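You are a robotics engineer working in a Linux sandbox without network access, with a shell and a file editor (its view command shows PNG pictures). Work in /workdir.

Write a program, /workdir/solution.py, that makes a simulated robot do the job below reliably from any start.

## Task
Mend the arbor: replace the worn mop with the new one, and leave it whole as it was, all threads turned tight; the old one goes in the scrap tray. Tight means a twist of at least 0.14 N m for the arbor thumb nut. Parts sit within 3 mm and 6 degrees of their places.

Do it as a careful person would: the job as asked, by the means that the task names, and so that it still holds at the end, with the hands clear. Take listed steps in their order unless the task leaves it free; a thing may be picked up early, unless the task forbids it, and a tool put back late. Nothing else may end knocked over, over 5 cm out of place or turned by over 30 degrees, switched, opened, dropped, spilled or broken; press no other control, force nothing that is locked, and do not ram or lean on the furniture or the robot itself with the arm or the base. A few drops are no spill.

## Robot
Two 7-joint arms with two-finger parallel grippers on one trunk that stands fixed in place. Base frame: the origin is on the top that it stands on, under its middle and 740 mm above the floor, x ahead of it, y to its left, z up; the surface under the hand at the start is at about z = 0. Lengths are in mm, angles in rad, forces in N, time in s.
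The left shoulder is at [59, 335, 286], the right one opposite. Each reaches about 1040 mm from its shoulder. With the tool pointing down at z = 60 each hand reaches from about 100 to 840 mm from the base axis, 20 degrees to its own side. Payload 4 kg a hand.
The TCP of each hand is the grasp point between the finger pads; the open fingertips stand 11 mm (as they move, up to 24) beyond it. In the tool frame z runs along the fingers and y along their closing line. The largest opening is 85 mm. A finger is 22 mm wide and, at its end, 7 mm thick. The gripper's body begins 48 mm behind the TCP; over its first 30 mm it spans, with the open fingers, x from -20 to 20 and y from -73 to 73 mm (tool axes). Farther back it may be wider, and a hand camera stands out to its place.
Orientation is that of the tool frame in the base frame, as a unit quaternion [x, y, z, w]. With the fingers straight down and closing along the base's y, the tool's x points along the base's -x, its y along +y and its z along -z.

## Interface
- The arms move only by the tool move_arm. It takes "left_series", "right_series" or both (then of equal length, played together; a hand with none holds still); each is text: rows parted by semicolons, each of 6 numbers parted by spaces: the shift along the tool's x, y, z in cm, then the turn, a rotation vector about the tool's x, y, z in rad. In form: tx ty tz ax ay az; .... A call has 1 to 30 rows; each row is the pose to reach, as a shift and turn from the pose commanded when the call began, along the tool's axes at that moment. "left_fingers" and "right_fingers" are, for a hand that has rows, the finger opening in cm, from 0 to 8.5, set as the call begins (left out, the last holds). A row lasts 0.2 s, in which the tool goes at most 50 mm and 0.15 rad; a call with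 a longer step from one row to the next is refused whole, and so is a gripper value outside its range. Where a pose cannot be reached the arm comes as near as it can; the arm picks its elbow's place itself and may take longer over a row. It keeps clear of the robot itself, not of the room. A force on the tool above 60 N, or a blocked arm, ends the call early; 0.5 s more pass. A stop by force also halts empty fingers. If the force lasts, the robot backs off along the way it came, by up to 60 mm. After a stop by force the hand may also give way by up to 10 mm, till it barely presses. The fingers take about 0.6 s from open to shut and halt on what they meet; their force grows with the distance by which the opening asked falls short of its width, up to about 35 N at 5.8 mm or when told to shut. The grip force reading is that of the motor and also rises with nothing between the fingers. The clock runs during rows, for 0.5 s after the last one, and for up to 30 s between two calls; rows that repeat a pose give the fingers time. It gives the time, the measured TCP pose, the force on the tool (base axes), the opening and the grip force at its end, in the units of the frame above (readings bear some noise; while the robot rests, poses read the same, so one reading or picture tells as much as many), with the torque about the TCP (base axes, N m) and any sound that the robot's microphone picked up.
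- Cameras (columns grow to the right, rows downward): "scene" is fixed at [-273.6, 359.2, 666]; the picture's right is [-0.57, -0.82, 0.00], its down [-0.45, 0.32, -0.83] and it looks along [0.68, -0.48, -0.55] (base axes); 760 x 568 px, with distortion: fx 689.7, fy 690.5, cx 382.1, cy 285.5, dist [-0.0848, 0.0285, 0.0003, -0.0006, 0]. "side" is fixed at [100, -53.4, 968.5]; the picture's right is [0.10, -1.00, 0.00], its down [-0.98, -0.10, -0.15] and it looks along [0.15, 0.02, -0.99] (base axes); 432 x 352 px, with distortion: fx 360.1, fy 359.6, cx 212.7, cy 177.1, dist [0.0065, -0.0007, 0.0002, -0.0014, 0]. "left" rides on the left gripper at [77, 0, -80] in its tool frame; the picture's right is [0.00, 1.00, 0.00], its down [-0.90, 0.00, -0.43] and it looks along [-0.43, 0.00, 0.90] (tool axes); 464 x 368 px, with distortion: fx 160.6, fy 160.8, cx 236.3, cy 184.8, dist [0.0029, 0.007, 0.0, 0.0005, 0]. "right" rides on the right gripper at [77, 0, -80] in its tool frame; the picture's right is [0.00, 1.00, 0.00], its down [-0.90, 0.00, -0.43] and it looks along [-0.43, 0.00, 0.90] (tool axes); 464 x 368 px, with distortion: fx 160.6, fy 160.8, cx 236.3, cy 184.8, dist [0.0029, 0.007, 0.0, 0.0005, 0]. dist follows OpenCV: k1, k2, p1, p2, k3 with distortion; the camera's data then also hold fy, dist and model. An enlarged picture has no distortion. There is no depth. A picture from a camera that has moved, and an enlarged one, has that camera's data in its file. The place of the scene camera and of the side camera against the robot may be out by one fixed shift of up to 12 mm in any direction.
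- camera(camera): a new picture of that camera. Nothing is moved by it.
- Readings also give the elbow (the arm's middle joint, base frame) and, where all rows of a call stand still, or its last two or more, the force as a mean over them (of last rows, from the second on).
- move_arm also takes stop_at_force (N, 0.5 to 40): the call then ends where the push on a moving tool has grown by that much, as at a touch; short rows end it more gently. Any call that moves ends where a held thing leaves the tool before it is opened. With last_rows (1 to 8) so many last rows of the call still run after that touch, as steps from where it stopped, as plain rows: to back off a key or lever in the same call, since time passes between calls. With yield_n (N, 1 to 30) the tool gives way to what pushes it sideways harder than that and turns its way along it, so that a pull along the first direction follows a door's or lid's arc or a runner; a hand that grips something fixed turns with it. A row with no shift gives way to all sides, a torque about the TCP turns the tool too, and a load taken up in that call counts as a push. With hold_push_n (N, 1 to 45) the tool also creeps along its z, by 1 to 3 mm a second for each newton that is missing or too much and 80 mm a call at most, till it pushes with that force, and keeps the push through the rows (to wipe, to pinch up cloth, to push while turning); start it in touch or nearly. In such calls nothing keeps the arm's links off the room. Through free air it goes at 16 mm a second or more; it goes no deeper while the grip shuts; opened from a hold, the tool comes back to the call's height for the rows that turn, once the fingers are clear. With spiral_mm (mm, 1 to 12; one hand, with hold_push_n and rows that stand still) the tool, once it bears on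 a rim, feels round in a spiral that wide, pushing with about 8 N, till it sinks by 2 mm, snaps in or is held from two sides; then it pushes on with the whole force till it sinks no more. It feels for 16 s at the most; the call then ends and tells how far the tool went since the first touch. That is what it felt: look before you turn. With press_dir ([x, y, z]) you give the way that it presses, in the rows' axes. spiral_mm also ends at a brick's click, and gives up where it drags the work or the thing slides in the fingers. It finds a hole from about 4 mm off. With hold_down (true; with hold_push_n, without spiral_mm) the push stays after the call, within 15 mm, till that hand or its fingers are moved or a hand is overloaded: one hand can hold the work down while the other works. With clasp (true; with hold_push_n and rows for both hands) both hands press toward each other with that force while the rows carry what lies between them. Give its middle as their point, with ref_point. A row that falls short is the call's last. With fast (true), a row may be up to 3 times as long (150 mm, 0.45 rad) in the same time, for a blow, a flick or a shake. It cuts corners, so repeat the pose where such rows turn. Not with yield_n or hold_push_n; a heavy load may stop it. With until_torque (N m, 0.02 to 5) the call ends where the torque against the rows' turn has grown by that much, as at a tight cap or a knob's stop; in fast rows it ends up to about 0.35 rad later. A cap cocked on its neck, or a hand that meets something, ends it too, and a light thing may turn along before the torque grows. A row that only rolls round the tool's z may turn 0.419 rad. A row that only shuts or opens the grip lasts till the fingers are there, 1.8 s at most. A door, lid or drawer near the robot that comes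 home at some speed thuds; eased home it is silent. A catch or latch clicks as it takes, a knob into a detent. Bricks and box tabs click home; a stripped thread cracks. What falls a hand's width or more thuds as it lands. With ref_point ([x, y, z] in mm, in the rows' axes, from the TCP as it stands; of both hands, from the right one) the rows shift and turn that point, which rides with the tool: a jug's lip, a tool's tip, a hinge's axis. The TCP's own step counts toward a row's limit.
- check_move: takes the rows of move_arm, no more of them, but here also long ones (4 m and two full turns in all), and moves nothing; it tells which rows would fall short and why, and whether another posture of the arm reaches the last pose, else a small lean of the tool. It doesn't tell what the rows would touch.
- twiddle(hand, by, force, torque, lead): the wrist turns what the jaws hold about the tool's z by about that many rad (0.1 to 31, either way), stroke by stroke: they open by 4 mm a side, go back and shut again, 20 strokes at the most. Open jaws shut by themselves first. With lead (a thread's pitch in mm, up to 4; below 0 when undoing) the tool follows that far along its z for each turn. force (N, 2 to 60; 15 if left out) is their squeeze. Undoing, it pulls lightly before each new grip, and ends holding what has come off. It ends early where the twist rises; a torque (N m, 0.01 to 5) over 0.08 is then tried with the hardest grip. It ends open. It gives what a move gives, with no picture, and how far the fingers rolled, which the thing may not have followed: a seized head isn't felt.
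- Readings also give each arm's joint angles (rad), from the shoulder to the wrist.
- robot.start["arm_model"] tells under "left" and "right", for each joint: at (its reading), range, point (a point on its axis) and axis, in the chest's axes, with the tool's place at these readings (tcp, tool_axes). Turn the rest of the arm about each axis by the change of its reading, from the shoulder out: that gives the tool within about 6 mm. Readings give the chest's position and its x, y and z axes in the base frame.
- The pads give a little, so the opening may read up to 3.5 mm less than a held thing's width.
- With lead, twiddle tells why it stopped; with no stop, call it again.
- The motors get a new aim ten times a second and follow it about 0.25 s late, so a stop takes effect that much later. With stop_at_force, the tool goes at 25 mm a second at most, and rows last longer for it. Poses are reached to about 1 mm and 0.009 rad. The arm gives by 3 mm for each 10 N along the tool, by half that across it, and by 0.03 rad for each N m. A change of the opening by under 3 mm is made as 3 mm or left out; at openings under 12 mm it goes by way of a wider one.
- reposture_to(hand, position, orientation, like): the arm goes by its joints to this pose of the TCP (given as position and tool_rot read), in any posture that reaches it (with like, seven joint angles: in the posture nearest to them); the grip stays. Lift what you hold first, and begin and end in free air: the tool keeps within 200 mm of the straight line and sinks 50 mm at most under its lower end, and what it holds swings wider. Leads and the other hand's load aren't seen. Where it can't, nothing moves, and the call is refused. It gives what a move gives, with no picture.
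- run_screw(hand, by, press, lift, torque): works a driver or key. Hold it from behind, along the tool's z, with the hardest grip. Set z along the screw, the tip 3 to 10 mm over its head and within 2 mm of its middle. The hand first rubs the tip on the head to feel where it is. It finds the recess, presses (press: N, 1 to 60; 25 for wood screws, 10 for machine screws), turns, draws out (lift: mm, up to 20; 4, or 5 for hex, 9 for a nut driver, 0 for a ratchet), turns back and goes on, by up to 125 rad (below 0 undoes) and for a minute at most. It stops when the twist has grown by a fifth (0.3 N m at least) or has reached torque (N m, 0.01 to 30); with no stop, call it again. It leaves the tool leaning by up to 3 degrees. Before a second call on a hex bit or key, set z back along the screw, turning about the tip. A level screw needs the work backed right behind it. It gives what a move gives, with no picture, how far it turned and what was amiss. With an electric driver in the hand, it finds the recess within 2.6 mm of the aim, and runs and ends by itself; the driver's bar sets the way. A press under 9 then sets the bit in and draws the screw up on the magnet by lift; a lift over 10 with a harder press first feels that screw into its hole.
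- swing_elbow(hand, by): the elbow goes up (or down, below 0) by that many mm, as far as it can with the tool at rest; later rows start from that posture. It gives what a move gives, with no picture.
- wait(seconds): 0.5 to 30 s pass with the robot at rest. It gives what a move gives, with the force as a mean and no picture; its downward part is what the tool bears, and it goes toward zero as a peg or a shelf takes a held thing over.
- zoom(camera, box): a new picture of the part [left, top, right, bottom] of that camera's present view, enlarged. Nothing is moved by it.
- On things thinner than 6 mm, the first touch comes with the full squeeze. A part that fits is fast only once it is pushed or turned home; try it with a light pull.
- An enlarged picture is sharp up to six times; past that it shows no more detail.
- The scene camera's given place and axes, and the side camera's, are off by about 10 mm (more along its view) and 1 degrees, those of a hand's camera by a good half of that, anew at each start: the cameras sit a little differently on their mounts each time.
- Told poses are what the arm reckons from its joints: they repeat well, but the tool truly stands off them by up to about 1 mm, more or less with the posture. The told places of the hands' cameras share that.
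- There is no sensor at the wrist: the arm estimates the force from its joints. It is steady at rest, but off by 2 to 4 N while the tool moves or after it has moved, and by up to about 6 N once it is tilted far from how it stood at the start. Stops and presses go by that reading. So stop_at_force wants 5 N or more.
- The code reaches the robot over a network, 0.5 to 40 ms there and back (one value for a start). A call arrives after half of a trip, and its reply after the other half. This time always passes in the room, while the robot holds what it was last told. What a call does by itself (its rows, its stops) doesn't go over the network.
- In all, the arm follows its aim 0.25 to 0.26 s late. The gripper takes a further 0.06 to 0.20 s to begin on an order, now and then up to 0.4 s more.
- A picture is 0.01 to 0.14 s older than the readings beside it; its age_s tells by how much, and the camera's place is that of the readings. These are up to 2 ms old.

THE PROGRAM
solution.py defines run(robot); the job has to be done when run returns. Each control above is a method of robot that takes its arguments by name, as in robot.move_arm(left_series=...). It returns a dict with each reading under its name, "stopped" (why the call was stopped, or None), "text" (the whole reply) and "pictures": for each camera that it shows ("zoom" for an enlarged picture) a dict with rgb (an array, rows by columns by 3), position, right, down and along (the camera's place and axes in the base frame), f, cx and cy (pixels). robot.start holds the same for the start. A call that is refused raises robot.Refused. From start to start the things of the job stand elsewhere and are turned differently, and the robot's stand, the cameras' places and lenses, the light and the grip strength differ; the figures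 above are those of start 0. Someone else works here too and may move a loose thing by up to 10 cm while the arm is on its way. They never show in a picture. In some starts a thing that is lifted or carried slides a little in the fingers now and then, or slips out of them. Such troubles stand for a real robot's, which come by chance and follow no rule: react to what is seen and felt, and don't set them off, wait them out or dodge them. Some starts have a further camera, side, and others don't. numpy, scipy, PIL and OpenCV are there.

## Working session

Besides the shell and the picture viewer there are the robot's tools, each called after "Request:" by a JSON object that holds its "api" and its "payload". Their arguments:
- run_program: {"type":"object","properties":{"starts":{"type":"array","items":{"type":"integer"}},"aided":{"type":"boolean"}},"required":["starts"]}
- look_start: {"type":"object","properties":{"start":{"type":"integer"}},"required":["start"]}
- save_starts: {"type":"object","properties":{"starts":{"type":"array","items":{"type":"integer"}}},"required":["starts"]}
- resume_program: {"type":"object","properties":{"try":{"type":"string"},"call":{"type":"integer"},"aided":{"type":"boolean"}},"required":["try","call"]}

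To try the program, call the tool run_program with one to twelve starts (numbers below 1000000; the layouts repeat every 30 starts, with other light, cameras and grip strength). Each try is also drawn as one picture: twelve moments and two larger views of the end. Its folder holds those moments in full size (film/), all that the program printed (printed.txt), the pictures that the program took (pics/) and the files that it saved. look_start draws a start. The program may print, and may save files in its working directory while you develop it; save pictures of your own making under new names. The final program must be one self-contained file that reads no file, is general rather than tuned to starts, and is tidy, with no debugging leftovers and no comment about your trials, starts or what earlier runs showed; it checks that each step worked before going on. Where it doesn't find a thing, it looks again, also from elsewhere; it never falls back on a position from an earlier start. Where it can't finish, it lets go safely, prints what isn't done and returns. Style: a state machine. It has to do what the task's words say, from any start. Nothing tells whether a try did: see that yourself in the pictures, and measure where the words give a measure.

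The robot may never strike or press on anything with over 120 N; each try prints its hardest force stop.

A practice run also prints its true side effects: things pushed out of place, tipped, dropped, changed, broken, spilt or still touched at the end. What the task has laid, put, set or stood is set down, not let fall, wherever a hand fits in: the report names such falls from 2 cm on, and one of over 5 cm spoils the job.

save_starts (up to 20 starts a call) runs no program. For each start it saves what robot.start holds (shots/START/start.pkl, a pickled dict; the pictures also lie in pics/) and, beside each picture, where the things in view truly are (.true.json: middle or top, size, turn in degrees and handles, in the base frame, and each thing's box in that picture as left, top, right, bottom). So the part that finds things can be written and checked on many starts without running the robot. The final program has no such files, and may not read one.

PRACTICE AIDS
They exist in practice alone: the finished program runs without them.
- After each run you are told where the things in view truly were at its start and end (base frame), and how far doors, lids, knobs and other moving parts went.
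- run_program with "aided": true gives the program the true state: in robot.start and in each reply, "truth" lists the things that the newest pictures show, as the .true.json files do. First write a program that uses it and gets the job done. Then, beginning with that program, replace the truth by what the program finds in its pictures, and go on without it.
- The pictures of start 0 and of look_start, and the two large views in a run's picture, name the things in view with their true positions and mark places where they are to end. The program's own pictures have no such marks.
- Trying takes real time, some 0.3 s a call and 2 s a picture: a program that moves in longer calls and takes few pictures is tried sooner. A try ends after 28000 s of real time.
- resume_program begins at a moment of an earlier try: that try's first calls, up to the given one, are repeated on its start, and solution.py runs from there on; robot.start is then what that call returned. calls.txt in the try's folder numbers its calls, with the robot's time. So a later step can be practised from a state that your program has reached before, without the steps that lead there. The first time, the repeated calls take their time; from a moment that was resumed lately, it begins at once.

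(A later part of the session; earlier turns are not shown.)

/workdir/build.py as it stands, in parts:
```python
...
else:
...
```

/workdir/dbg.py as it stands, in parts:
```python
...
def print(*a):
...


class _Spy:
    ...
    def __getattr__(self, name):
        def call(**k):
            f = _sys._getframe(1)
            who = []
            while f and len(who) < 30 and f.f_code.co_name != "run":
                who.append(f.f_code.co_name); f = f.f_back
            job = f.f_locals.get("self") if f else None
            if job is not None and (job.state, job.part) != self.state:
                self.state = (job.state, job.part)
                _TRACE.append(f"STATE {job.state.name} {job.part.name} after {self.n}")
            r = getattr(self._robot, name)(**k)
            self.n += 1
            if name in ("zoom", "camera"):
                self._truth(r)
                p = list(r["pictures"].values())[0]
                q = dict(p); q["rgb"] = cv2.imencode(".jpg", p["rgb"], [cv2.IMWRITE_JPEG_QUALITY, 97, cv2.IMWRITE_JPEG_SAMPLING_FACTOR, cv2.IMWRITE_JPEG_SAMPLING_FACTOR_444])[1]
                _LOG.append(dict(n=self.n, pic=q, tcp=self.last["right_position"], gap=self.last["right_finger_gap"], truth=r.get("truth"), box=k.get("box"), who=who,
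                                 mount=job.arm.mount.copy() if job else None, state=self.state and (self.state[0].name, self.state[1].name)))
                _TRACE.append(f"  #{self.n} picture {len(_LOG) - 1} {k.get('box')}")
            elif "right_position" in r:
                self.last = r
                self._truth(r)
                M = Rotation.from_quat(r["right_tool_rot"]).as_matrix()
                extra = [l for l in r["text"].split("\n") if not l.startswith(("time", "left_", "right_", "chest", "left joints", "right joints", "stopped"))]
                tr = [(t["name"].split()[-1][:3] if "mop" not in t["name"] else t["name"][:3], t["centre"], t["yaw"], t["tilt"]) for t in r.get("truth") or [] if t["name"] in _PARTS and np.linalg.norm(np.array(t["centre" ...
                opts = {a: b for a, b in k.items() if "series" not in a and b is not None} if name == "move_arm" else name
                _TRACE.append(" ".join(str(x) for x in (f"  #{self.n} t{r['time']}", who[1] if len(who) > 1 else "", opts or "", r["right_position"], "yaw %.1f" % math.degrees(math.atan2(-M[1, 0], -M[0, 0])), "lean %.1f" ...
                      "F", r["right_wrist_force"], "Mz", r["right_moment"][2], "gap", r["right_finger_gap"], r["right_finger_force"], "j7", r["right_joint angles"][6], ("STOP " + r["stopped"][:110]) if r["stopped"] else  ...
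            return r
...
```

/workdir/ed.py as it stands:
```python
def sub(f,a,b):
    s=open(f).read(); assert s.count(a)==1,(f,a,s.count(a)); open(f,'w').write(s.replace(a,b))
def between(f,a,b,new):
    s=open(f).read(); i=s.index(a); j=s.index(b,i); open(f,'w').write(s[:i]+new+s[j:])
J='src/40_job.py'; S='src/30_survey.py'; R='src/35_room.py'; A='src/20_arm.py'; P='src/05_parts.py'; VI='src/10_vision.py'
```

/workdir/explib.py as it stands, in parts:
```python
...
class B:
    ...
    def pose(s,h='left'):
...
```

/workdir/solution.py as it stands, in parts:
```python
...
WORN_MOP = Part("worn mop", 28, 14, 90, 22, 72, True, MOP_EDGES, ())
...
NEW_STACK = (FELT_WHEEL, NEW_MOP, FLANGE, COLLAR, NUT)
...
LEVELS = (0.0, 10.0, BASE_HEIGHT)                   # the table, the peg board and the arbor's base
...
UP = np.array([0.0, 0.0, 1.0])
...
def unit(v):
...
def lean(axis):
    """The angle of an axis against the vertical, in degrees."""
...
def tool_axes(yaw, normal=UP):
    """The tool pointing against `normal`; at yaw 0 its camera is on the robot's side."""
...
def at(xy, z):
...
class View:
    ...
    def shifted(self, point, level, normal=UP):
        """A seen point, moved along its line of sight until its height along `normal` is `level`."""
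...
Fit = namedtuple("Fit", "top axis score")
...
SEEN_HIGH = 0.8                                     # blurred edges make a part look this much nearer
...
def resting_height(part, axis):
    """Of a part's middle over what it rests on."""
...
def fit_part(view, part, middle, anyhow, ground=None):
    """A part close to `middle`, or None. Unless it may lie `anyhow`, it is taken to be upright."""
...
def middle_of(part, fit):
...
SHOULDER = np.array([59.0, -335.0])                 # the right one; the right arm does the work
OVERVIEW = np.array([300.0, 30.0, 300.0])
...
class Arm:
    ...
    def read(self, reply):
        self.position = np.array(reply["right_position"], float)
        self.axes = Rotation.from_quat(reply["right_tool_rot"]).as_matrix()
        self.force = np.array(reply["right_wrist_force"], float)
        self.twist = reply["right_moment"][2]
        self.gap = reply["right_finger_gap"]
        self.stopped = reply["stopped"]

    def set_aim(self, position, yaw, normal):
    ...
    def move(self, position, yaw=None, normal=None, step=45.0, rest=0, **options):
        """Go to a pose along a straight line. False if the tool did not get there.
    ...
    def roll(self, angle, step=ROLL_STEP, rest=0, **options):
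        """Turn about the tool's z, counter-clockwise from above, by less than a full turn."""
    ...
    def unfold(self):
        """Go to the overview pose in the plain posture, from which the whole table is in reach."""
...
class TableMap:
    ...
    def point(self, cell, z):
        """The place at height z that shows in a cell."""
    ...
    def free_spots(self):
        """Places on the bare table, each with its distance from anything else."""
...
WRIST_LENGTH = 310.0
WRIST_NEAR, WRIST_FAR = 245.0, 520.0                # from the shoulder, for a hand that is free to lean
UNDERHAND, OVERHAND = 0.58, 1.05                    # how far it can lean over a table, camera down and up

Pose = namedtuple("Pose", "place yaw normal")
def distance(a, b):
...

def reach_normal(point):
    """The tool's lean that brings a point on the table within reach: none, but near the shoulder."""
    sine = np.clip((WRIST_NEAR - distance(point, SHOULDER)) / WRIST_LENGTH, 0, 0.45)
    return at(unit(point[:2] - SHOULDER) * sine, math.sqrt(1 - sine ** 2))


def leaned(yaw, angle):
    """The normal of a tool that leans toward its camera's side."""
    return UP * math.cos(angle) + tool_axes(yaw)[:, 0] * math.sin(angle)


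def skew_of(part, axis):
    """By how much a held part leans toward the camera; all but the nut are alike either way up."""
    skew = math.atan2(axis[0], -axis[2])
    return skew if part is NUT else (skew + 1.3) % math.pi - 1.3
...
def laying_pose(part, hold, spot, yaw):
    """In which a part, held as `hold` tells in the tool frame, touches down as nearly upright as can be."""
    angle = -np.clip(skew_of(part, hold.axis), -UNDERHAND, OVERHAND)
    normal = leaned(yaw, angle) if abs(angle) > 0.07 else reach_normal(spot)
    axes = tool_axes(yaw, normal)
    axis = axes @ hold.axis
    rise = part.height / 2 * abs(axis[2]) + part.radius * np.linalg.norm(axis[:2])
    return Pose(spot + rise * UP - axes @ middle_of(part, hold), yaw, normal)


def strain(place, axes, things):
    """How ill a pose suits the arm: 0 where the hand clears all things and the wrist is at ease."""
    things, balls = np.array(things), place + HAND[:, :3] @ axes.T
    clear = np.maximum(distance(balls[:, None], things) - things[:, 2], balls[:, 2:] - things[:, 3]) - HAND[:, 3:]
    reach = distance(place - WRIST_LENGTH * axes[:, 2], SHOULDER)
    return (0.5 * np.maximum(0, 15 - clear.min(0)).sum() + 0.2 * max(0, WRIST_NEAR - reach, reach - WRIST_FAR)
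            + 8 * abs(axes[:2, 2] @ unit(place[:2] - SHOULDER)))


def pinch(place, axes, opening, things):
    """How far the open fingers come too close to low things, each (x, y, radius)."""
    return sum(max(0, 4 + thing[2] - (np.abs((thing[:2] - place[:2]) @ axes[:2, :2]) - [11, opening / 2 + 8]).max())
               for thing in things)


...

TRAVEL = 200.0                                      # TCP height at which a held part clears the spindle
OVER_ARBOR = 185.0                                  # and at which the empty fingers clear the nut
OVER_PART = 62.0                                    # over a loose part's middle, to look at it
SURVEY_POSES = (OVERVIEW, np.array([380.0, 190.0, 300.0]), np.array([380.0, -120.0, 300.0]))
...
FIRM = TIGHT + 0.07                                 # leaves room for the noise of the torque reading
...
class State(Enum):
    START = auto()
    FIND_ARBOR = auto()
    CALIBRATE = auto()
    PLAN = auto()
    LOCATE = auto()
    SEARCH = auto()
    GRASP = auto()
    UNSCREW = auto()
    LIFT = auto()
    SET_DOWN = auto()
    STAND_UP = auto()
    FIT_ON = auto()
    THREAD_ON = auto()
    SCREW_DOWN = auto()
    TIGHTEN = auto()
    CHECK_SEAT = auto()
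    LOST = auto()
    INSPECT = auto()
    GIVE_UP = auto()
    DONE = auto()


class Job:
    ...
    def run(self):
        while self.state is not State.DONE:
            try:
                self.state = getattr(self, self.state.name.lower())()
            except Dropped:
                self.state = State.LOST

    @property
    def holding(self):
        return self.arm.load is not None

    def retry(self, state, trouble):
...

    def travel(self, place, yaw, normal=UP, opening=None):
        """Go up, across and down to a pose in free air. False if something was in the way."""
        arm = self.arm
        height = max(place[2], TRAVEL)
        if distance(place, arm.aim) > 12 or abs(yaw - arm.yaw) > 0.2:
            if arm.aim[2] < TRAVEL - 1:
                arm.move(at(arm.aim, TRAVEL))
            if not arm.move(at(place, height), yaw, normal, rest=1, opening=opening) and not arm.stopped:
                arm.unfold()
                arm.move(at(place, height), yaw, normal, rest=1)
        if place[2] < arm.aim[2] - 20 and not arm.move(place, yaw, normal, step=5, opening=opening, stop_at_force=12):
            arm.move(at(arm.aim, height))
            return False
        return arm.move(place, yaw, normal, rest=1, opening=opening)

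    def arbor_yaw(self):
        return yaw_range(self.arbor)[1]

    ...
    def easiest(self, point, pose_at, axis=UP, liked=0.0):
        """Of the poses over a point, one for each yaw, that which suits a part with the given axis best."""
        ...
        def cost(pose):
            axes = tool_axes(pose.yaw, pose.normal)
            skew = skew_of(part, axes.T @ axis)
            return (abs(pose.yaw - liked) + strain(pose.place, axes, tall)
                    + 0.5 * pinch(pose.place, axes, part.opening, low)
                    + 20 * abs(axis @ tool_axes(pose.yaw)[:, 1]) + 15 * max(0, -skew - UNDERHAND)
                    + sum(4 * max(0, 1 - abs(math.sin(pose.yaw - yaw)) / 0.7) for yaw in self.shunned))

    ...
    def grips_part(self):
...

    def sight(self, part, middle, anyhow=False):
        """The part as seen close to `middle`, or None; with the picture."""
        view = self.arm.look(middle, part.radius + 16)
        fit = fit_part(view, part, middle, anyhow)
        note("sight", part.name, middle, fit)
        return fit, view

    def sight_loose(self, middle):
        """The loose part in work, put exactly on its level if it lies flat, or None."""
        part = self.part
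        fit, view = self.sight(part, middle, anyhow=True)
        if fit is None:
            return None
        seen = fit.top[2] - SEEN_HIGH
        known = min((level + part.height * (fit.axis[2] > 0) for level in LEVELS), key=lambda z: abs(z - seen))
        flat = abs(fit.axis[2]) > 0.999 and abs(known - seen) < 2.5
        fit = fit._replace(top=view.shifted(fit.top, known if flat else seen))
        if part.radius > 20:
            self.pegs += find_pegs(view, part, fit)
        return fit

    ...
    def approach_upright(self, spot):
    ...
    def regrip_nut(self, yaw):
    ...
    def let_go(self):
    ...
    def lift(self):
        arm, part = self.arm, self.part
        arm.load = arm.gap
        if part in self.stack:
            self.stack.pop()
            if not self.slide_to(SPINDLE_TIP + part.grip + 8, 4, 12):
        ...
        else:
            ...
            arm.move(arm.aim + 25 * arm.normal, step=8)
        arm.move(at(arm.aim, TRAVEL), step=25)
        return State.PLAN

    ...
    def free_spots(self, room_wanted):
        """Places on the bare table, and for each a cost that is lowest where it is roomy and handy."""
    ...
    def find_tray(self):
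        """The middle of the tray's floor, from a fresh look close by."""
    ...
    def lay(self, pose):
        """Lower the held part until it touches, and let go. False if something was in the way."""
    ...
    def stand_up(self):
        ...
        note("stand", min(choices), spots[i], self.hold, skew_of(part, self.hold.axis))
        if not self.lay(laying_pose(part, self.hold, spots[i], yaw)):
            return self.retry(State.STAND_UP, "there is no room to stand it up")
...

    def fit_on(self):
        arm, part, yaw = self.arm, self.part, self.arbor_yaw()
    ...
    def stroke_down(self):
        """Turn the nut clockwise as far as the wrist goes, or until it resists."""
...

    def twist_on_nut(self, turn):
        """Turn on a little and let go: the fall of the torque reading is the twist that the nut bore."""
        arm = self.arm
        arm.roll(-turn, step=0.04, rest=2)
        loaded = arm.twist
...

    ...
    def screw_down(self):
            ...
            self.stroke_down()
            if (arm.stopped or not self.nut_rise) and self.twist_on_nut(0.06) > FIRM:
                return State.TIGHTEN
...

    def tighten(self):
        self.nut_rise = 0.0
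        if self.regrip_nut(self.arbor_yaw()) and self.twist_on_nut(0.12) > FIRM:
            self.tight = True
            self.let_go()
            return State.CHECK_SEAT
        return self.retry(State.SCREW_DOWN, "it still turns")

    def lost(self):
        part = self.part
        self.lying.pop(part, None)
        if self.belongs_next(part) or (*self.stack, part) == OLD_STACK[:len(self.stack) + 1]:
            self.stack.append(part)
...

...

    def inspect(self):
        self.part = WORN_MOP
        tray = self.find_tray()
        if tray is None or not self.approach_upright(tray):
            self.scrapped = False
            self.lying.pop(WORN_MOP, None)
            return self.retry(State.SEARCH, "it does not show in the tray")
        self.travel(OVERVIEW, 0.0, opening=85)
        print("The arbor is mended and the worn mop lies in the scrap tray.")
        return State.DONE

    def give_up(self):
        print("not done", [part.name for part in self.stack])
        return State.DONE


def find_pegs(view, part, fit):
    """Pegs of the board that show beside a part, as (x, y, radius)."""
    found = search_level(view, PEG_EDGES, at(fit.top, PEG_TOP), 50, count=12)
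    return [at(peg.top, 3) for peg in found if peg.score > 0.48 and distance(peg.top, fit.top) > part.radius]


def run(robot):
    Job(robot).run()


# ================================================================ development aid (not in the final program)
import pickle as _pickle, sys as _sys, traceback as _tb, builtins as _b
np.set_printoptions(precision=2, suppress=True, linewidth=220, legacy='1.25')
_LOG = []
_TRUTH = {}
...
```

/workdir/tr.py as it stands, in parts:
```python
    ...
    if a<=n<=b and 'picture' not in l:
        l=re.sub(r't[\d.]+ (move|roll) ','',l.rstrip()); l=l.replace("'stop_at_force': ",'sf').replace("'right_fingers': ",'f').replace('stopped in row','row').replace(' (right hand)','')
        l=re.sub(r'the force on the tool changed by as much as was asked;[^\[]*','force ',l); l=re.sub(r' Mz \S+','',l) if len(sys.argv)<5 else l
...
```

```bash
cd /workdir; n=$(grep -n "PRINT thumb nut: it caught" runs/022_start11/trace.txt | head -1 | cut -d: -f1); sed -n "$((n-20)),$((n+22))p" runs/022_start11/trace.txt | cut -c1-330 | sed 's/stopped in row/row/; s/(right hand)//; s/the force on the tool changed by as much as was asked; the commanded pose now/force/'; echo; n=$(grep -n "PRINT thumb nut: not where" runs/022_start9/trace.txt | head -1 | cut -d: -f1); sed -n "$((n-14)),$((n+6))p" runs/022_start9/trace.txt | cut -c1-200; grep MOVED runs/022*/trace.txt
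```

```text
  #262 t438.6 move  [348.2, -11.5, 199.6] yaw 25.3 lean 0.1 F [-1.4, 0.7, -1.9] Mz 0.03 gap 29.2 42.7 j7 2.503   [('nut', [348.0, -11.0, 181.0], 37.0, 0)]
  #263 t439.5 move  [348.0, -11.2, 195.1] yaw 25.2 lean 0.0 F [0.5, 1.7, -1.2] Mz 0.21 gap 29.2 42.4 j7 2.499   [('nut', [348.0, -12.0, 176.0], 37.0, 0)]
  #264 picture 40 [203, 123, 281, 185]
    NOTE fits collar 1 [(0.75, 0, 0.27)]
    NOTE sight collar [316.02 -26.25 120.  ] ([316.01 -26.14 128.29] [-0.  0.  1.] 0.75)
  #265 picture 41 [204, 130, 281, 191]
    NOTE tip [316.07 -26.09 140.  ] ([316.41 -26.38 140.  ] [0. 0. 1.] 0.79)
  #266 picture 42 [189, 177, 297, 262]
    NOTE fits thumb nut 1 [(0.69, 0, 2.14)]
    NOTE fits thumb nut -1 [(0.54, 0, 2.2)]
    NOTE sight thumb nut [347.53 -11.42 176.2 ] ([348.13 -11.19 182.84] [-0.  0.  1.] 0.69)
    NOTE held thumb nut 0.36 ([ 0.04 -0.05 12.08] [-0. -0. -1.] 0.69)
  #267 t442.1 move  [316.3, -26.3, 181.6] yaw 25.2 lean 0.2 F [1.2, 0.1, -0.3] Mz -0.02 gap 29.2 42.9 j7 2.456   [('nut', [316.0, -27.0, 159.0], 39.0, 1)]
  #268 t443.6 move  [316.4, -26.3, 169.9] yaw 25.2 lean 0.0 F [-0.9, 0.0, -1.2] Mz 0.26 gap 29.2 42.6 j7 2.445   [('nut', [316.0, -27.0, 148.0], 39.0, 1)]
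  #269 t446.1 move {'stop_at_force': 8} [316.9, -26.5, 165.5] yaw 25.2 lean 0.1 F [1.7, 0.6, -0.9] Mz 0.16 gap 29.2 42.5 j7 2.44 STOP row 10 : force   [('nut', [316.0, -27.0, 143.0], 39.0, 0)]
    NOTE entered 0.58
  #270 t453.7 feel_in {'hold_push_n': 8, 'spiral_mm': 4} [316.8, -26.4, 165.2] yaw 25.0 lean 0.4 F [2.8, -0.4, 0.4] Mz 0.09 gap 28.9 43.2 j7 2.424 STOP row 2 : it sank and bears again, or is held from two sides; the commanded pose is now t ['the right tool went since the first touch: [0.0, 0.1, -0.3]'] [('
    NOTE felt 0.88
    NOTE seated 2.62
  #271 t454.8 move {'stop_at_force': 12} [316.8, -25.7, 174.6] yaw 25.1 lean 0.3 F [0.9, 1.4, -1.5] Mz -0.12 gap 28.9 42.1 j7 2.431   [('nut', [316.0, -26.0, 153.0], 39.0, 0)]
PRINT thumb nut: it caught on the spindle
  #272 t455.6 move  [316.6, -26.1, 200.5] yaw 25.1 lean 0.3 F [-0.2, 0.2, -1.0] Mz 0.17 gap 28.9 42.4 j7 2.457   [('nut', [316.0, -26.0, 179.0], 39.0, 0)]
  #273 t456.5 move  [348.0, -10.6, 200.3] yaw 25.1 lean 0.2 F [0.5, 1.1, -0.4] Mz -0.04 gap 28.9 42.8 j7 2.484   [('nut', [347.0, -11.0, 178.0], 40.0, 0)]
  #274 t457.4 move  [347.7, -10.6, 194.8] yaw 25.1 lean 0.2 F [0.6, 1.6, -1.4] Mz 0.15 gap 28.9 42.6 j7 2.478   [('nut', [347.0, -11.0, 173.0], 40.0, 0)]
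  #275 picture 43 [203, 124, 280, 185]
    NOTE fits collar 1 [(0.76, 0, 0.26)]
    NOTE sight collar [316.07 -26.09 120.  ] ([315.76 -26.49 128.84] [0. 0. 1.] 0.76)
  #276 picture 44 [203, 129, 280, 191]
    NOTE tip [315.97 -26.37 140.  ] ([316.34 -26.48 140.  ] [0. 0. 1.] 0.80)
  #277 picture 45 [189, 177, 296, 263]
    NOTE fits thumb nut 1 [(0.68, 0, 2.17)]
    NOTE fits thumb nut -1 [(0.55, 0, 2.22)]
    NOTE sight thumb nut [347.69 -10.73 175.72] ([347.41 -10.83 179.44] [0. 0. 1.] 0.68)
    NOTE held thumb nut 3.28 ([ 0.34 -0.03 15.36] [ 0. -0. -1.] 0.68)
  #278 t459.8 move  [317.0, -26.7, 184.3] yaw 25.5 lean 0.2 F [2.2, 0.3, -1.1] Mz 0.08 gap 28.9 42.5 j7 2.459   [('nut', [316.0, -27.0, 163.0], 40.0, 1)]
  #279 t461.3 move  [316.7, -25.9, 173.1] yaw 25.5 lean 0.3 F [1.3, 1.3, -0.3] Mz 0.07 gap 28.9 42.2 j7 2.445   [('nut', [316.0, -26.0, 152.0], 40.0, 1)]
  #280 t464.0 move {'stop_at_force': 8} [316.9, -26.7, 165.3] yaw 25.2 lean 0.1 F [0.2, -1.5, 5.7] Mz 0.23 gap 28.9 42.8 j7 2.428   [('nut', [316.0, -27.0, 143.0], 40.0, 0)]
    NOTE entered 4.06
    NOTE seated -0.56
STATE THREAD_ON thumb nut after 280
  #281 t464.8 move  [316.9, -26.7, 165.3] yaw 25.2 lean 0.2 F [-0.1, -2.0, 8.1] Mz 0.22 gap 28.9 42.9 j7 2.428   [('nut', [316.0, -27.0, 143.0], 40.0, 0)]
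  #282 t470.9 roll {'until_torque': 0.45} [316.4, -26.2, 164.0] yaw 66.1 lean 0.2 F [0.1, -2.1, 5.0] Mz 0.0 gap 28.9 42.8 j7 -2.398   [('nut', [316.0, -27.0, 142.0], 81.0, 0)]
  #283 t471.6 move  [316.4, -26.2, 164.1] yaw 66.1 lean 0.2 F [1.1, -0.6, -1.4] Mz -0.01 gap 28.9 42.5 j7 -2.4   [('nut', [316.0, -27.0, 142.0], 81.0, 0)]

  #256 t436.7 move {'stop_at_force': 12, 'right_fingers': 4.4} [341.7, -78.6, 69.1] yaw -77.8 lean 0.3 F [0.1, -2.1, 1.0] Mz -0.04 gap 44.9 0.0 j7 0.995   
  #257 t437.6 move {'right_fingers': 4.4} [341.6, -78.6, 69.0] yaw -77.8 lean 0.3 F [0.0, -2.1, 1.0] Mz -0.03 gap 44.9 0.0 j7 0.995   
  #258 picture 39 [198, 159, 276, 221]
    NOTE fits thumb nut 1 [(0.03, 0, -0.12), (0.01, 88, -0.12)]
    NOTE fits thumb nut -1 [(0.03, 0, -0.1), (0.01, 38, -0.11)]
    NOTE sight thumb nut [341.8  -78.77   7.  ] None
  #259 t440.5 move  [341.1, -79.2, 200.0] yaw -77.7 lean 0.4 F [1.1, -1.2, 0.6] Mz -0.09 gap 44.9 0.0 j7 1.012   
  #260 t442.8 move {'right_fingers': 4.4} [341.9, -78.6, 199.8] yaw -137.5 lean 0.1 F [-0.7, -0.8, 1.7] Mz -0.03 gap 44.9 0.1 j7 0.056   
  #261 t448.7 move {'stop_at_force': 12, 'right_fingers': 4.4} [341.2, -79.2, 68.5] yaw -138.1 lean 0.1 F [-0.3, -0.3, 2.8] Mz 0.03 gap 44.4 0.1 j7 0.077   
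  #262 t449.6 move {'right_fingers': 4.4} [341.5, -78.9, 69.0] yaw -138.1 lean 0.0 F [-0.3, -0.4, 2.7] Mz 0.03 gap 44.9 0.2 j7 0.077   
  #263 picture 40 [197, 158, 276, 220]
    NOTE fits thumb nut 1 [(0.02, 0, -0.11), (-0.01, 90, -0.13)]
    NOTE fits thumb nut -1 [(0.02, 0, -0.11)]
    NOTE sight thumb nut [341.8  -78.77   7.  ] None
PRINT thumb nut: not where it was
STATE SEARCH thumb nut after 263
  #264 t452.4 move  [341.2, -78.9, 200.5] yaw -138.1 lean 0.1 F [-0.6, -1.2, 0.7] Mz -0.02 gap 44.9 0.1 j7 0.038   
  #265 t456.8 move {'right_fingers': 8.5} [300.2, 30.1, 299.8] yaw -0.2 lean 0.4 F [-0.6, -1.1, 0.5] Mz -0.13 gap 85.1 0.0 j7 2.035   
  #266 t457.7 move {'right_fingers': 8.5} [300.1, 30.1, 299.9] yaw -0.2 lean 0.4 F [-0.6, -1.1, 0.6] Mz -0.12 gap 85.1 0.1 j7 2.033   
  #267 picture 41 [0, 0, 260, 210]
  #268 picture 42 [204, 0, 464, 210]
runs/022_start9/trace.txt:MOVED arbor thumb nut [341.0, -78.0, 7.0] -> [399.0, -55.0, 7.0] tilt 0
```

```bash
cd /workdir; cp -r src /tmp/src_022; python - <<'E'
from ed import *
# --- room
sub(R,'''UNDERHAND, OVERHAND = ''','''REACH_LOW, REACH_HIGH = 705.0, 660.0                # its limits over the table and at travelling height
TRAVEL = 200.0                                      # TCP height at which a held part clears the spindle
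UNDERHAND, OVERHAND = ''')
sub(J,'''TRAVEL = 200.0                                      # TCP height at which a held part clears the spindle
OVER_ARBOR = 185.0                                  # and at which the empty fingers clear the nut
''','''OVER_ARBOR = 185.0                                  # TCP height at which the empty fingers clear the nut
''')
between(R,'def reach_normal','def leaned','''def reach_normal(point):
    """The tool's lean that brings a point on the table within reach: none, but very near or far."""
    away = distance(point, SHOULDER)
    sine = np.clip((np.clip(away, WRIST_NEAR, REACH_LOW) - away) / WRIST_LENGTH, -0.55, 0.45)
    return at(unit(point[:2] - SHOULDER) * sine, math.sqrt(1 - sine ** 2))


def aloft(place, normal):
    """The place at travelling height over another, drawn in if the arm would not reach it."""
    too_far = max(0.0, distance(place + WRIST_LENGTH * normal, SHOULDER) - REACH_HIGH)
    return at(place[:2] - too_far * unit(place[:2] - SHOULDER), max(place[2], TRAVEL))


''')
sub(R,'''    axis = axes @ hold.axis
    rise = part.height / 2 * abs(axis[2]) + part.radius * np.linalg.norm(axis[:2])
    return Pose(spot + rise * UP - axes @ middle_of(part, hold), yaw, normal)''','''    return Pose(spot + resting_height(part, axes @ hold.axis) * UP - axes @ middle_of(part, hold), yaw, normal)''')
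between(R,'    reach = distance(place - WRIST','def pinch','''    wrist = place - WRIST_LENGTH * axes[:, 2]
    reach, outward = distance(wrist, SHOULDER), SHOULDER[1] - wrist[1]      # outward lies the room's wall
    return (0.5 * np.maximum(0, 15 - clear.min(0)).sum() + 0.2 * max(0, WRIST_NEAR - reach, reach - WRIST_FAR)
            + 0.3 * max(0, outward) + 8 * abs(axes[:2, 2] @ unit(place[:2] - SHOULDER)))


''')
# --- arm
sub(A,'''        self.gap = reply["right_finger_gap"]
''','''        self.gap = reply["right_finger_gap"]
        self.elbow = np.array(reply["right_elbow"], float)
''')
# --- job
between(J,'    def travel(','    def arbor_yaw','''    def rise(self, **options):
        if self.arm.aim[2] < TRAVEL - 1:
            self.arm.move(aloft(self.arm.aim, self.arm.normal), **options)

    def travel(self, place, yaw, normal=UP, opening=None):
        """Go up, across and down to a pose in free air. False if something was in the way."""
        arm, above = self.arm, aloft(place, normal)
        if distance(place, arm.aim) > 12 or abs(yaw - arm.yaw) > 0.2:
            self.rise()
            if not arm.move(above, yaw, normal, rest=1, opening=opening) and not arm.stopped:
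                arm.unfold()
                arm.move(above, yaw, normal, rest=1)
        if place[2] < arm.aim[2] - 20 and not arm.move(place, yaw, normal, step=5, opening=opening, stop_at_force=12):
            self.rise()
            return False
        return arm.move(place, yaw, normal, rest=1, opening=opening)

''')
sub(J,'''20 * abs(axis @ tool_axes(pose.yaw)[:, 1]) + 15''','''20 * (abs(axis @ axes[:, 1]) + abs(axes[2, 1])) + 15''')
sub(J,'''    def sight(self, part, middle, anyhow=False):''','''    def sight(self, part, middle, anyhow=False, ground=None):''')
sub(J,'fit = fit_part(view, part, middle, anyhow)','fit = fit_part(view, part, middle, anyhow, ground)')
between(J,'        """The loose part in work, put','        if part.radius > 20:','''        """The loose part in work, put exactly on its level if it rests on one, or None."""
        part = self.part
        fit, view = self.sight(part, middle, anyhow=True, ground=max(0.0, middle[2] - part.radius))
        if fit is None:
            return None
        middle = middle_of(part, fit)
        seen = middle[2] - SEEN_HIGH
        known = min(np.array(LEVELS) + resting_height(part, fit.axis), key=lambda z: abs(z - seen))
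        on_level = abs(known - seen) < (6 if abs(fit.axis[2]) < 0.1 else 2.5)
        fit = fit._replace(top=fit.top - middle + view.shifted(middle, known if on_level else seen))
''')
sub(J,'''        arm.move(at(arm.aim, TRAVEL), step=25)
''','''        self.rise(step=25)
''')
between(J,'        if not self.lay(laying_pose(part, self.hold, spots[i], yaw)):','    def fit_on','''        pose = laying_pose(part, self.hold, spots[i], yaw)
        if not self.lay(pose):
            return self.retry(State.STAND_UP, "there is no room to stand it up")
        self.rise()
        axis = tool_axes(yaw, pose.normal) @ self.hold.axis
        axis = unit(at(axis, 0)) if 60 < lean(axis) < 120 else UP
        self.lying[part] = Fit(spots[i] + resting_height(part, axis) * UP + part.height / 2 * axis, axis, 0.0)
        return self.retry(State.PLAN, "laid down to stand it upright")

''')
between(J,'    def inspect(self):','def find_pegs','''    def inspect(self):
        self.part = WORN_MOP
        tray = self.find_tray()
        if tray is None or not self.approach_upright(tray):
            self.scrapped = False
            self.lying.pop(WORN_MOP, None)
            return self.retry(State.SEARCH, "it does not show in the tray")
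        self.travel(OVERVIEW, 0.0, opening=85)
        return State.REPORT

    def give_up(self):
        if self.holding:
            spots, costs = self.free_spots(50)
            spot = spots[costs.argmin()]
            self.lay(self.easiest(spot, lambda yaw: laying_pose(self.part, self.hold, spot, yaw)))
        elif self.grips_part():
            self.let_go()
        self.travel(OVERVIEW, 0.0)
        return State.REPORT

    def report(self):
        undone = [f"the {part.name} is not on the arbor" for part in NEW_STACK if part not in self.stack]
        undone += ["the worn mop is not in the scrap tray"] * (not self.scrapped)
        undone += ["the thumb nut has not been turned tight"] * (not self.tight)
        print("Not done: " + "; ".join(undone) + "." if undone else
              "The arbor is mended and the worn mop lies in the scrap tray.")
        return State.DONE


''')
sub(J,'''    GIVE_UP = auto()
''','''    GIVE_UP = auto()
    REPORT = auto()
''')
sub(J,'''                self.state = State.LOST

''','''                self.state = State.LOST
            except self.robot.Refused as refusal:
                print(f"a call was refused: {refusal}")
                self.state = State.REPORT if self.state is State.GIVE_UP else State.GIVE_UP

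''')
sub(J,'''    def twist_on_nut(self, turn):''','''    def twist_on_nut(self):''')
sub(J,'arm.roll(-turn, step=0.04, rest=2)','arm.roll(-0.06, step=0.04, rest=2)')
sub(J,'self.twist_on_nut(0.06)','self.twist_on_nut()')
between(J,'    def tighten(self):','    def lost','''    def tighten(self):
        """Try again with a fresh grip: a tight nut resists as soon as the pads have settled on its knurl."""
        self.nut_rise = 0.0
        if self.regrip_nut(self.arbor_yaw()):
            self.stroke_down()
            if self.arm.yaw > self.arbor_yaw() - 0.8 and self.twist_on_nut() > FIRM:
                self.tight = True
                self.let_go()
                return State.CHECK_SEAT
        return self.retry(State.SCREW_DOWN, "it still turns")

''')
sub('dbg.py','''"j7", r["right_joint angles"][6],''','''"j7", r["right_joint angles"][6], "E", [round(x) for x in r["right_elbow"]], "j3", r["right_joint angles"][2],''')
E
python build.py; python -m pyflakes solution.py 2>&1 | head
```

```text
1465 lines
python3.13: No module named pyflakes
```

Request:
{"api": "run_program", "payload": {"starts": [47,31,21,26,12,5,18,29], "aided": true}}

```text
start 47: the program ran to its end; ended at 616 s after 343 calls; force stops 0; side effects: none; picture: runs/023_start47/film.png
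truly, at the start (base frame, mm): polishing arbor middle [192.0, 78.0, 70.0], turned -123.0 degrees; arbor flange middle [192.0, 78.0, 62.0], turned -123.0 degrees; felt wheel middle [192.0, 78.0, 72.0], turned -123.0 degrees; brass spacer middle [192.0, 78.0, 84.0], turned -123.0 degrees; new mop middle [299.0, 331.0, 17.0], turned -114.0 degrees; arbor flange middle [192.0, 78.0, 108.0], turned -123.0 degrees; arbor collar middle [192.0, 78.0, 120.0], turned -123.0 degrees; arbor thumb nut middle [192.0, 78.0, 136.0], turned -123.0 degrees; worn mop middle [192.0, 78.0, 97.0], turned -123.0 degrees; scrap top [315.0, -89.0, 4.0], turned -96.0 degrees; arbor leaflet middle [591.0, 77.0, 133.0], turned -84.0 degrees; scrap tray middle [315.0, -89.0, 14.0], turned -96.0 degrees; duster middle [318.0, 599.0, 23.0], its own corners [[354.0, 623.0, 1.0], [297.0, 682.0, 1.0], [340.0, 688.0, 28.0], [269.0, 519.0, 1.0]], 18% lying open; mop peg board middle [290.0, 328.0, 10.0], turned -111.0 degrees
truly, at the end (base frame, mm): polishing arbor middle [192.0, 78.0, 70.0], turned -123.0 degrees; arbor flange middle [192.0, 79.0, 62.0], turned -123.0 degrees; felt wheel middle [192.0, 79.0, 72.0], turned -123.0 degrees; brass spacer middle [192.0, 79.0, 84.0], turned -123.0 degrees; new mop middle [192.0, 78.0, 97.0], turned -61.0 degrees; arbor flange middle [193.0, 79.0, 108.0], turned -120.0 degrees; arbor collar middle [193.0, 79.0, 120.0], turned -122.0 degrees; arbor thumb nut middle [192.0, 78.0, 136.0], turned -4.0 degrees; worn mop middle [317.0, -89.0, 11.0], turned -169.0 degrees; scrap top [315.0, -89.0, 4.0], turned -96.0 degrees; duster middle [318.0, 599.0, 23.0], its own corners [[354.0, 623.0, 1.0], [297.0, 682.0, 1.0], [340.0, 688.0, 28.0], [269.0, 519.0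, 1.0]], 18% lying open; scrap tray middle [315.0, -89.0, 14.0], turned -96.0 degrees; arbor leaflet middle [591.0, 77.0, 133.0], turned -84.0 degrees; mop peg board middle [290.0, 328.0, 10.0], turned -111.0 degrees
collar: it caught on the spindle
The arbor is mended and the worn mop lies in the scrap tray.

start 31: the program ran to its end; ended at 613 s after 356 calls; force stops 0; side effects: none; picture: runs/023_start31/film.png
truly, at the start (base frame, mm): polishing arbor middle [329.0, 33.0, 70.0], turned -110.0 degrees; felt wheel middle [329.0, 33.0, 72.0], turned -110.0 degrees; new mop middle [348.0, 184.0, 7.0], turned 29.0 degrees; arbor flange middle [329.0, 33.0, 108.0], turned -110.0 degrees; arbor collar middle [329.0, 33.0, 120.0], turned -110.0 degrees; arbor thumb nut middle [329.0, 33.0, 136.0], turned -110.0 degrees; worn mop middle [329.0, 33.0, 97.0], turned -110.0 degrees; scrap top [264.0, -138.0, 4.0], turned -103.0 degrees; arbor leaflet middle [546.0, -17.0, 133.0], turned -96.0 degrees; scrap tray middle [264.0, -138.0, 14.0], turned -103.0 degrees; mop peg board middle [235.0, 274.0, 10.0], turned -86.0 degrees
truly, at the end (base frame, mm): polishing arbor middle [329.0, 33.0, 70.0], turned -110.0 degrees; felt wheel middle [329.0, 34.0, 72.0], turned -110.0 degrees; new mop middle [328.0, 34.0, 97.0], turned 50.0 degrees; arbor flange middle [329.0, 33.0, 108.0], turned -120.0 degrees; arbor collar middle [329.0, 33.0, 120.0], turned -111.0 degrees; arbor thumb nut middle [329.0, 33.0, 136.0], turned 5.0 degrees; worn mop middle [265.0, -137.0, 11.0], turned -138.0 degrees; scrap top [264.0, -138.0, 4.0], turned -103.0 degrees; duster middle [268.0, 549.0, 23.0], its own corners [[304.0, 573.0, 1.0], [247.0, 632.0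, 1.0], [290.0, 638.0, 28.0], [219.0, 469.0, 1.0]], 18% lying open; arbor leaflet middle [546.0, -17.0, 133.0], turned -96.0 degrees; scrap tray middle [264.0, -138.0, 14.0], turned -103.0 degrees; mop peg board middle [235.0, 274.0, 10.0], turned -86.0 degrees
flange: it slipped out
new mop: it caught on the spindle
The arbor is mended and the worn mop lies in the scrap tray.

start 21: the program ran to its end; ended at 582 s after 329 calls; force stops 0; side effects: none; picture: runs/023_start21/film.png
truly, at the start (base frame, mm): polishing arbor middle [347.0, 73.0, 70.0], turned -143.0 degrees; felt wheel middle [347.0, 73.0, 72.0], turned -143.0 degrees; new mop middle [416.0, 265.0, 7.0], turned -173.0 degrees; arbor flange middle [347.0, 73.0, 108.0], turned -143.0 degrees; arbor collar middle [347.0, 73.0, 120.0], turned -143.0 degrees; arbor thumb nut middle [347.0, 73.0, 136.0], turned -143.0 degrees; worn mop middle [347.0, 73.0, 97.0], turned -143.0 degrees; scrap top [312.0, -137.0, 4.0], turned -101.0 degrees; mop peg board middle [279.0, 339.0, 10.0], turned -93.0 degrees; scrap tray middle [312.0, -137.0, 14.0], turned -101.0 degrees; duster middle [318.0, 599.0, 23.0], its own corners [[354.0, 623.0, 1.0], [297.0, 682.0, 1.0], [340.0, 688.0, 28.0], [269.0, 519.0, 1.0]], 18% lying open; arbor leaflet middle [623.0, 75.0, 133.0], turned -90.0 degrees
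truly, at the end (base frame, mm): polishing arbor middle [347.0, 73.0, 70.0], turned -143.0 degrees; felt wheel middle [346.0, 73.0, 72.0], turned -143.0 degrees; new mop middle [346.0, 73.0, 97.0], turned -143.0 degrees; arbor flange middle [346.0, 73.0, 108.0], turned -142.0 degrees; arbor collar middle [346.0, 72.0, 120.0], turned -142.0 degrees; arbor thumb nut middle [347.0, 73.0, 136.0], turned -27.0 degrees; worn mop middle [313.0, -137.0, 11.0], turned -172.0 degrees; scrap top [312.0, -137.0, 4.0], turned -101.0 degrees; duster middle [318.0, 599.0, 23.0], its own corners [[354.0, 623.0, 1.0], [297.0, 682.0, 1.0], [340.0, 688.0, 28.0], [269.0, 519.0, 1.0]], 18% lying open; scrap tray middle [312.0, -137.0, 14.0], turned -101.0 degrees; arbor leaflet middle [623.0, 75.0, 133.0], turned -90.0 degrees; mop peg board middle [279.0, 339.0, 10.0], turned -93.0 degrees
The arbor is mended and the worn mop lies in the scrap tray.

start 26: the program ran to its end; ended at 640 s after 369 calls; force stops 0; side effects: none; picture: runs/023_start26/film.png
truly, at the start (base frame, mm): polishing arbor middle [330.0, -33.0, 70.0], turned -105.0 degrees; felt wheel middle [330.0, -33.0, 72.0], turned -105.0 degrees; new mop middle [331.0, 187.0, 14.0], turned 89.0 degrees; arbor flange middle [330.0, -33.0, 108.0], turned -105.0 degrees; arbor collar middle [330.0, -33.0, 120.0], turned -105.0 degrees; arbor thumb nut middle [330.0, -33.0, 136.0], turned -105.0 degrees; worn mop middle [330.0, -33.0, 97.0], turned -105.0 degrees; scrap top [260.0, -197.0, 4.0], turned -98.0 degrees; arbor leaflet middle [574.0, 11.0, 133.0], turned -90.0 degrees; mop peg board middle [240.0, 210.0, 10.0], turned -90.0 degrees; scrap tray middle [260.0, -197.0, 14.0],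 turned -98.0 degrees
truly, at the end (base frame, mm): polishing arbor middle [330.0, -33.0, 70.0], turned -105.0 degrees; felt wheel middle [330.0, -33.0, 72.0], turned -105.0 degrees; new mop middle [329.0, -33.0, 97.0], turned 111.0 degrees; arbor flange middle [329.0, -33.0, 108.0], turned -105.0 degrees; arbor collar middle [329.0, -33.0, 120.0], turned -105.0 degrees; arbor thumb nut middle [330.0, -33.0, 136.0], turned 11.0 degrees; worn mop middle [261.0, -197.0, 11.0], turned -128.0 degrees; scrap top [260.0, -197.0, 4.0], turned -98.0 degrees; duster middle [268.0, 500.0, 23.0], its own corners [[304.0, 523.0, 1.0], [247.0, 582.0, 1.0], [290.0, 588.0, 28.0], [219.0, 419.0, 1.0]], 18% lying open; arbor leaflet middle [574.0, 11.0, 133.0], turned -90.0 degrees; mop peg board middle [240.0, 210.0, 10.0], turned -90.0 degrees; scrap tray middle [260.0, -197.0, 14.0], turned -98.0 degrees
collar: not where it was
collar: it caught on the spindle
The arbor is mended and the worn mop lies in the scrap tray.

start 12: the program ran to its end; ended at 643 s after 355 calls; force stops 0; side effects: none; picture: runs/023_start12/film.png
truly, at the start (base frame, mm): polishing arbor middle [196.0, -45.0, 70.0], turned -102.0 degrees; felt wheel middle [196.0, -45.0, 72.0], turned -102.0 degrees; new mop middle [253.0, 209.0, 17.0], turned -80.0 degrees; arbor flange middle [196.0, -45.0, 108.0], turned -102.0 degrees; arbor collar middle [196.0, -45.0, 120.0], turned -102.0 degrees; arbor thumb nut middle [196.0, -45.0, 136.0], turned -102.0 degrees; worn mop middle [196.0, -45.0, 97.0], turned -102.0 degrees; scrap top [263.0, -210.0, 4.0], turned -73.0 degrees; arbor leaflet middle [524.0, -152.0, 133.0], turned -104.0 degrees; mop peg board middle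 [241.0, 225.0, 10.0], turned -81.0 degrees; scrap tray middle [263.0, -210.0, 14.0], turned -73.0 degrees
truly, at the end (base frame, mm): polishing arbor middle [196.0, -45.0, 70.0], turned -102.0 degrees; felt wheel middle [196.0, -45.0, 72.0], turned -102.0 degrees; new mop middle [196.0, -45.0, 97.0], turned -40.0 degrees; arbor flange middle [196.0, -45.0, 108.0], turned -101.0 degrees; arbor collar middle [196.0, -45.0, 120.0], turned -102.0 degrees; arbor thumb nut middle [196.0, -45.0, 136.0], turned -40.0 degrees; worn mop middle [264.0, -209.0, 11.0], turned -141.0 degrees; scrap top [263.0, -209.0, 4.0], turned -73.0 degrees; duster middle [268.0, 500.0, 23.0], its own corners [[304.0, 523.0, 1.0], [247.0, 582.0, 1.0], [290.0, 588.0, 28.0], [219.0, 419.0, 1.0]], 18% lying open; arbor leaflet middle [524.0, -152.0, 133.0], turned -104.0 degrees; mop peg board middle [241.0, 225.0, 10.0], turned -81.0 degrees; scrap tray middle [263.0, -209.0, 14.0], turned -73.0 degrees
flange: not where it was
The arbor is mended and the worn mop lies in the scrap tray.

start 5: the program ran to its end; ended at 616 s after 345 calls; force stops 0; side effects: none; picture: runs/023_start5/film.png
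truly, at the start (base frame, mm): polishing arbor middle [264.0, 17.0, 70.0], turned -78.0 degrees; felt wheel middle [264.0, 17.0, 72.0], turned -78.0 degrees; new mop middle [423.0, 179.0, 7.0], turned 38.0 degrees; arbor flange middle [264.0, 17.0, 108.0], turned -78.0 degrees; arbor collar middle [264.0, 17.0, 120.0], turned -78.0 degrees; arbor thumb nut middle [264.0, 17.0, 136.0], turned -78.0 degrees; worn mop middle [264.0, 17.0, 97.0], turned -78.0 degrees; scrap top [310.0, -150.0, 4.0], turned -90.0 degrees; arbor leaflet middle [612.0, 56.0, 133.0], turned -91.0 degrees; scrap tray middle [310.0, -150.0, 14.0], turned -90.0 degrees; mop peg board middle [241.0, 297.0, 10.0], turned -100.0 degrees
truly, at the end (base frame, mm): polishing arbor middle [265.0, 17.0, 70.0], turned -78.0 degrees; felt wheel middle [264.0, 17.0, 72.0], turned -76.0 degrees; new mop middle [264.0, 17.0, 97.0], turned 78.0 degrees; arbor flange middle [264.0, 17.0, 108.0], turned -74.0 degrees; arbor collar middle [265.0, 17.0, 120.0], turned -78.0 degrees; arbor thumb nut middle [265.0, 17.0, 136.0], turned 33.0 degrees; worn mop middle [311.0, -150.0, 11.0], turned -112.0 degrees; scrap top [310.0, -150.0, 4.0], turned -90.0 degrees; duster middle [318.0, 550.0, 23.0], its own corners [[354.0, 573.0, 1.0], [297.0, 632.0, 1.0], [340.0, 638.0, 28.0], [269.0, 469.0, 1.0]], 18% lying open; scrap tray middle [310.0, -150.0, 14.0], turned -90.0 degrees; arbor leaflet middle [612.0, 56.0, 133.0], turned -91.0 degrees; mop peg board middle [241.0, 297.0, 10.0], turned -100.0 degrees
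thumb nut: not where it was
The arbor is mended and the worn mop lies in the scrap tray.

start 18: the program ran to its end; ended at 580 s after 327 calls; force stops 0; side effects: none; picture: runs/023_start18/film.png
truly, at the start (base frame, mm): polishing arbor middle [374.0, 40.0, 70.0], turned -96.0 degrees; felt wheel middle [374.0, 40.0, 72.0], turned -96.0 degrees; new mop middle [306.0, 219.0, 17.0], turned 35.0 degrees; arbor flange middle [374.0, 40.0, 108.0], turned -96.0 degrees; arbor collar middle [374.0, 40.0, 120.0], turned -96.0 degrees; arbor thumb nut middle [374.0, 40.0, 136.0], turned -96.0 degrees; worn mop middle [374.0, 40.0, 97.0], turned -96.0 degrees; scrap top [315.0, -172.0, 4.0], turned -108.0 degrees; arbor leaflet middle [589.0, 46.0, 133.0], turned -82.0 degrees; scrap tray middle [315.0, -172.0, 14.0], turned -108.0 degrees; mop peg board middle [290.0, 260.0, 10.0], turned -90.0 degrees
truly, at the end (base frame, mm): polishing arbor middle [374.0, 40.0, 70.0], turned -96.0 degrees; felt wheel middle [374.0, 40.0, 72.0], turned -96.0 degrees; new mop middle [373.0, 41.0, 97.0], turned 60.0 degrees; arbor flange middle [374.0, 40.0, 108.0], turned -96.0 degrees; arbor collar middle [374.0, 41.0, 120.0], turned -94.0 degrees; arbor thumb nut middle [374.0, 40.0, 136.0], turned 9.0 degrees; worn mop middle [316.0, -171.0, 11.0], turned -121.0 degrees; scrap top [315.0, -172.0, 4.0], turned -108.0 degrees; duster middle [318.0, 549.0, 23.0], its own corners [[354.0, 573.0, 1.0], [297.0, 632.0, 1.0], [340.0, 638.0, 28.0], [269.0, 469.0, 1.0]], 18% lying open; scrap tray middle [315.0, -172.0, 14.0], turned -108.0 degrees; arbor leaflet middle [589.0, 46.0, 133.0], turned -82.0 degrees; mop peg board middle [290.0, 260.0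, 10.0], turned -90.0 degrees
The arbor is mended and the worn mop lies in the scrap tray.

start 29: the program ran to its end; ended at 642 s after 370 calls; force stops 0; side effects: none; picture: runs/023_start29/film.png
truly, at the start (base frame, mm): polishing arbor middle [371.0, 31.0, 70.0], turned -117.0 degrees; felt wheel middle [371.0, 31.0, 72.0], turned -117.0 degrees; new mop middle [350.0, 210.0, 17.0], turned 44.0 degrees; arbor flange middle [371.0, 31.0, 108.0], turned -117.0 degrees; arbor collar middle [371.0, 31.0, 120.0], turned -117.0 degrees; arbor thumb nut middle [371.0, 31.0, 136.0], turned -117.0 degrees; worn mop middle [371.0, 31.0, 97.0], turned -117.0 degrees; scrap top [314.0, -189.0, 4.0], turned -89.0 degrees; arbor leaflet middle [603.0, -36.0, 133.0], turned -89.0 degrees; mop peg board middle [274.0, 268.0, 10.0], turned -85.0 degrees; scrap tray middle [314.0, -189.0, 14.0], turned -89.0 degrees; duster middle [318.0, 550.0, 23.0], its own corners [[354.0, 573.0, 1.0], [297.0, 632.0, 1.0], [340.0, 638.0, 28.0], [269.0, 469.0, 1.0]], 18% lying open
truly, at the end (base frame, mm): polishing arbor middle [371.0, 31.0, 70.0], turned -117.0 degrees; felt wheel middle [372.0, 31.0, 72.0], turned -117.0 degrees; new mop middle [371.0, 31.0, 97.0], turned 68.0 degrees; arbor flange middle [372.0, 32.0, 108.0], turned -76.0 degrees; arbor collar middle [372.0, 32.0, 120.0], turned -117.0 degrees; arbor thumb nut middle [371.0, 31.0, 136.0], turned -2.0 degrees; worn mop middle [315.0, -189.0, 11.0], turned -141.0 degrees; scrap top [314.0, -189.0, 4.0], turned -89.0 degrees; duster middle [318.0, 550.0, 23.0], its own corners [[354.0, 573.0, 1.0], [297.0, 632.0, 1.0], [340.0, 638.0, 28.0], [269.0, 469.0, 1.0]], 18% lying open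; scrap tray middle [314.0, -189.0, 14.0], turned -89.0 degrees; arbor leaflet middle [603.0, -36.0, 133.0], turned -89.0 degrees; mop peg board middle [274.0, 268.0, 10.0], turned -85.0 degrees
flange: the fingers did not get round it
flange: not where it was
The arbor is mended and the worn mop lies in the scrap tray.
```

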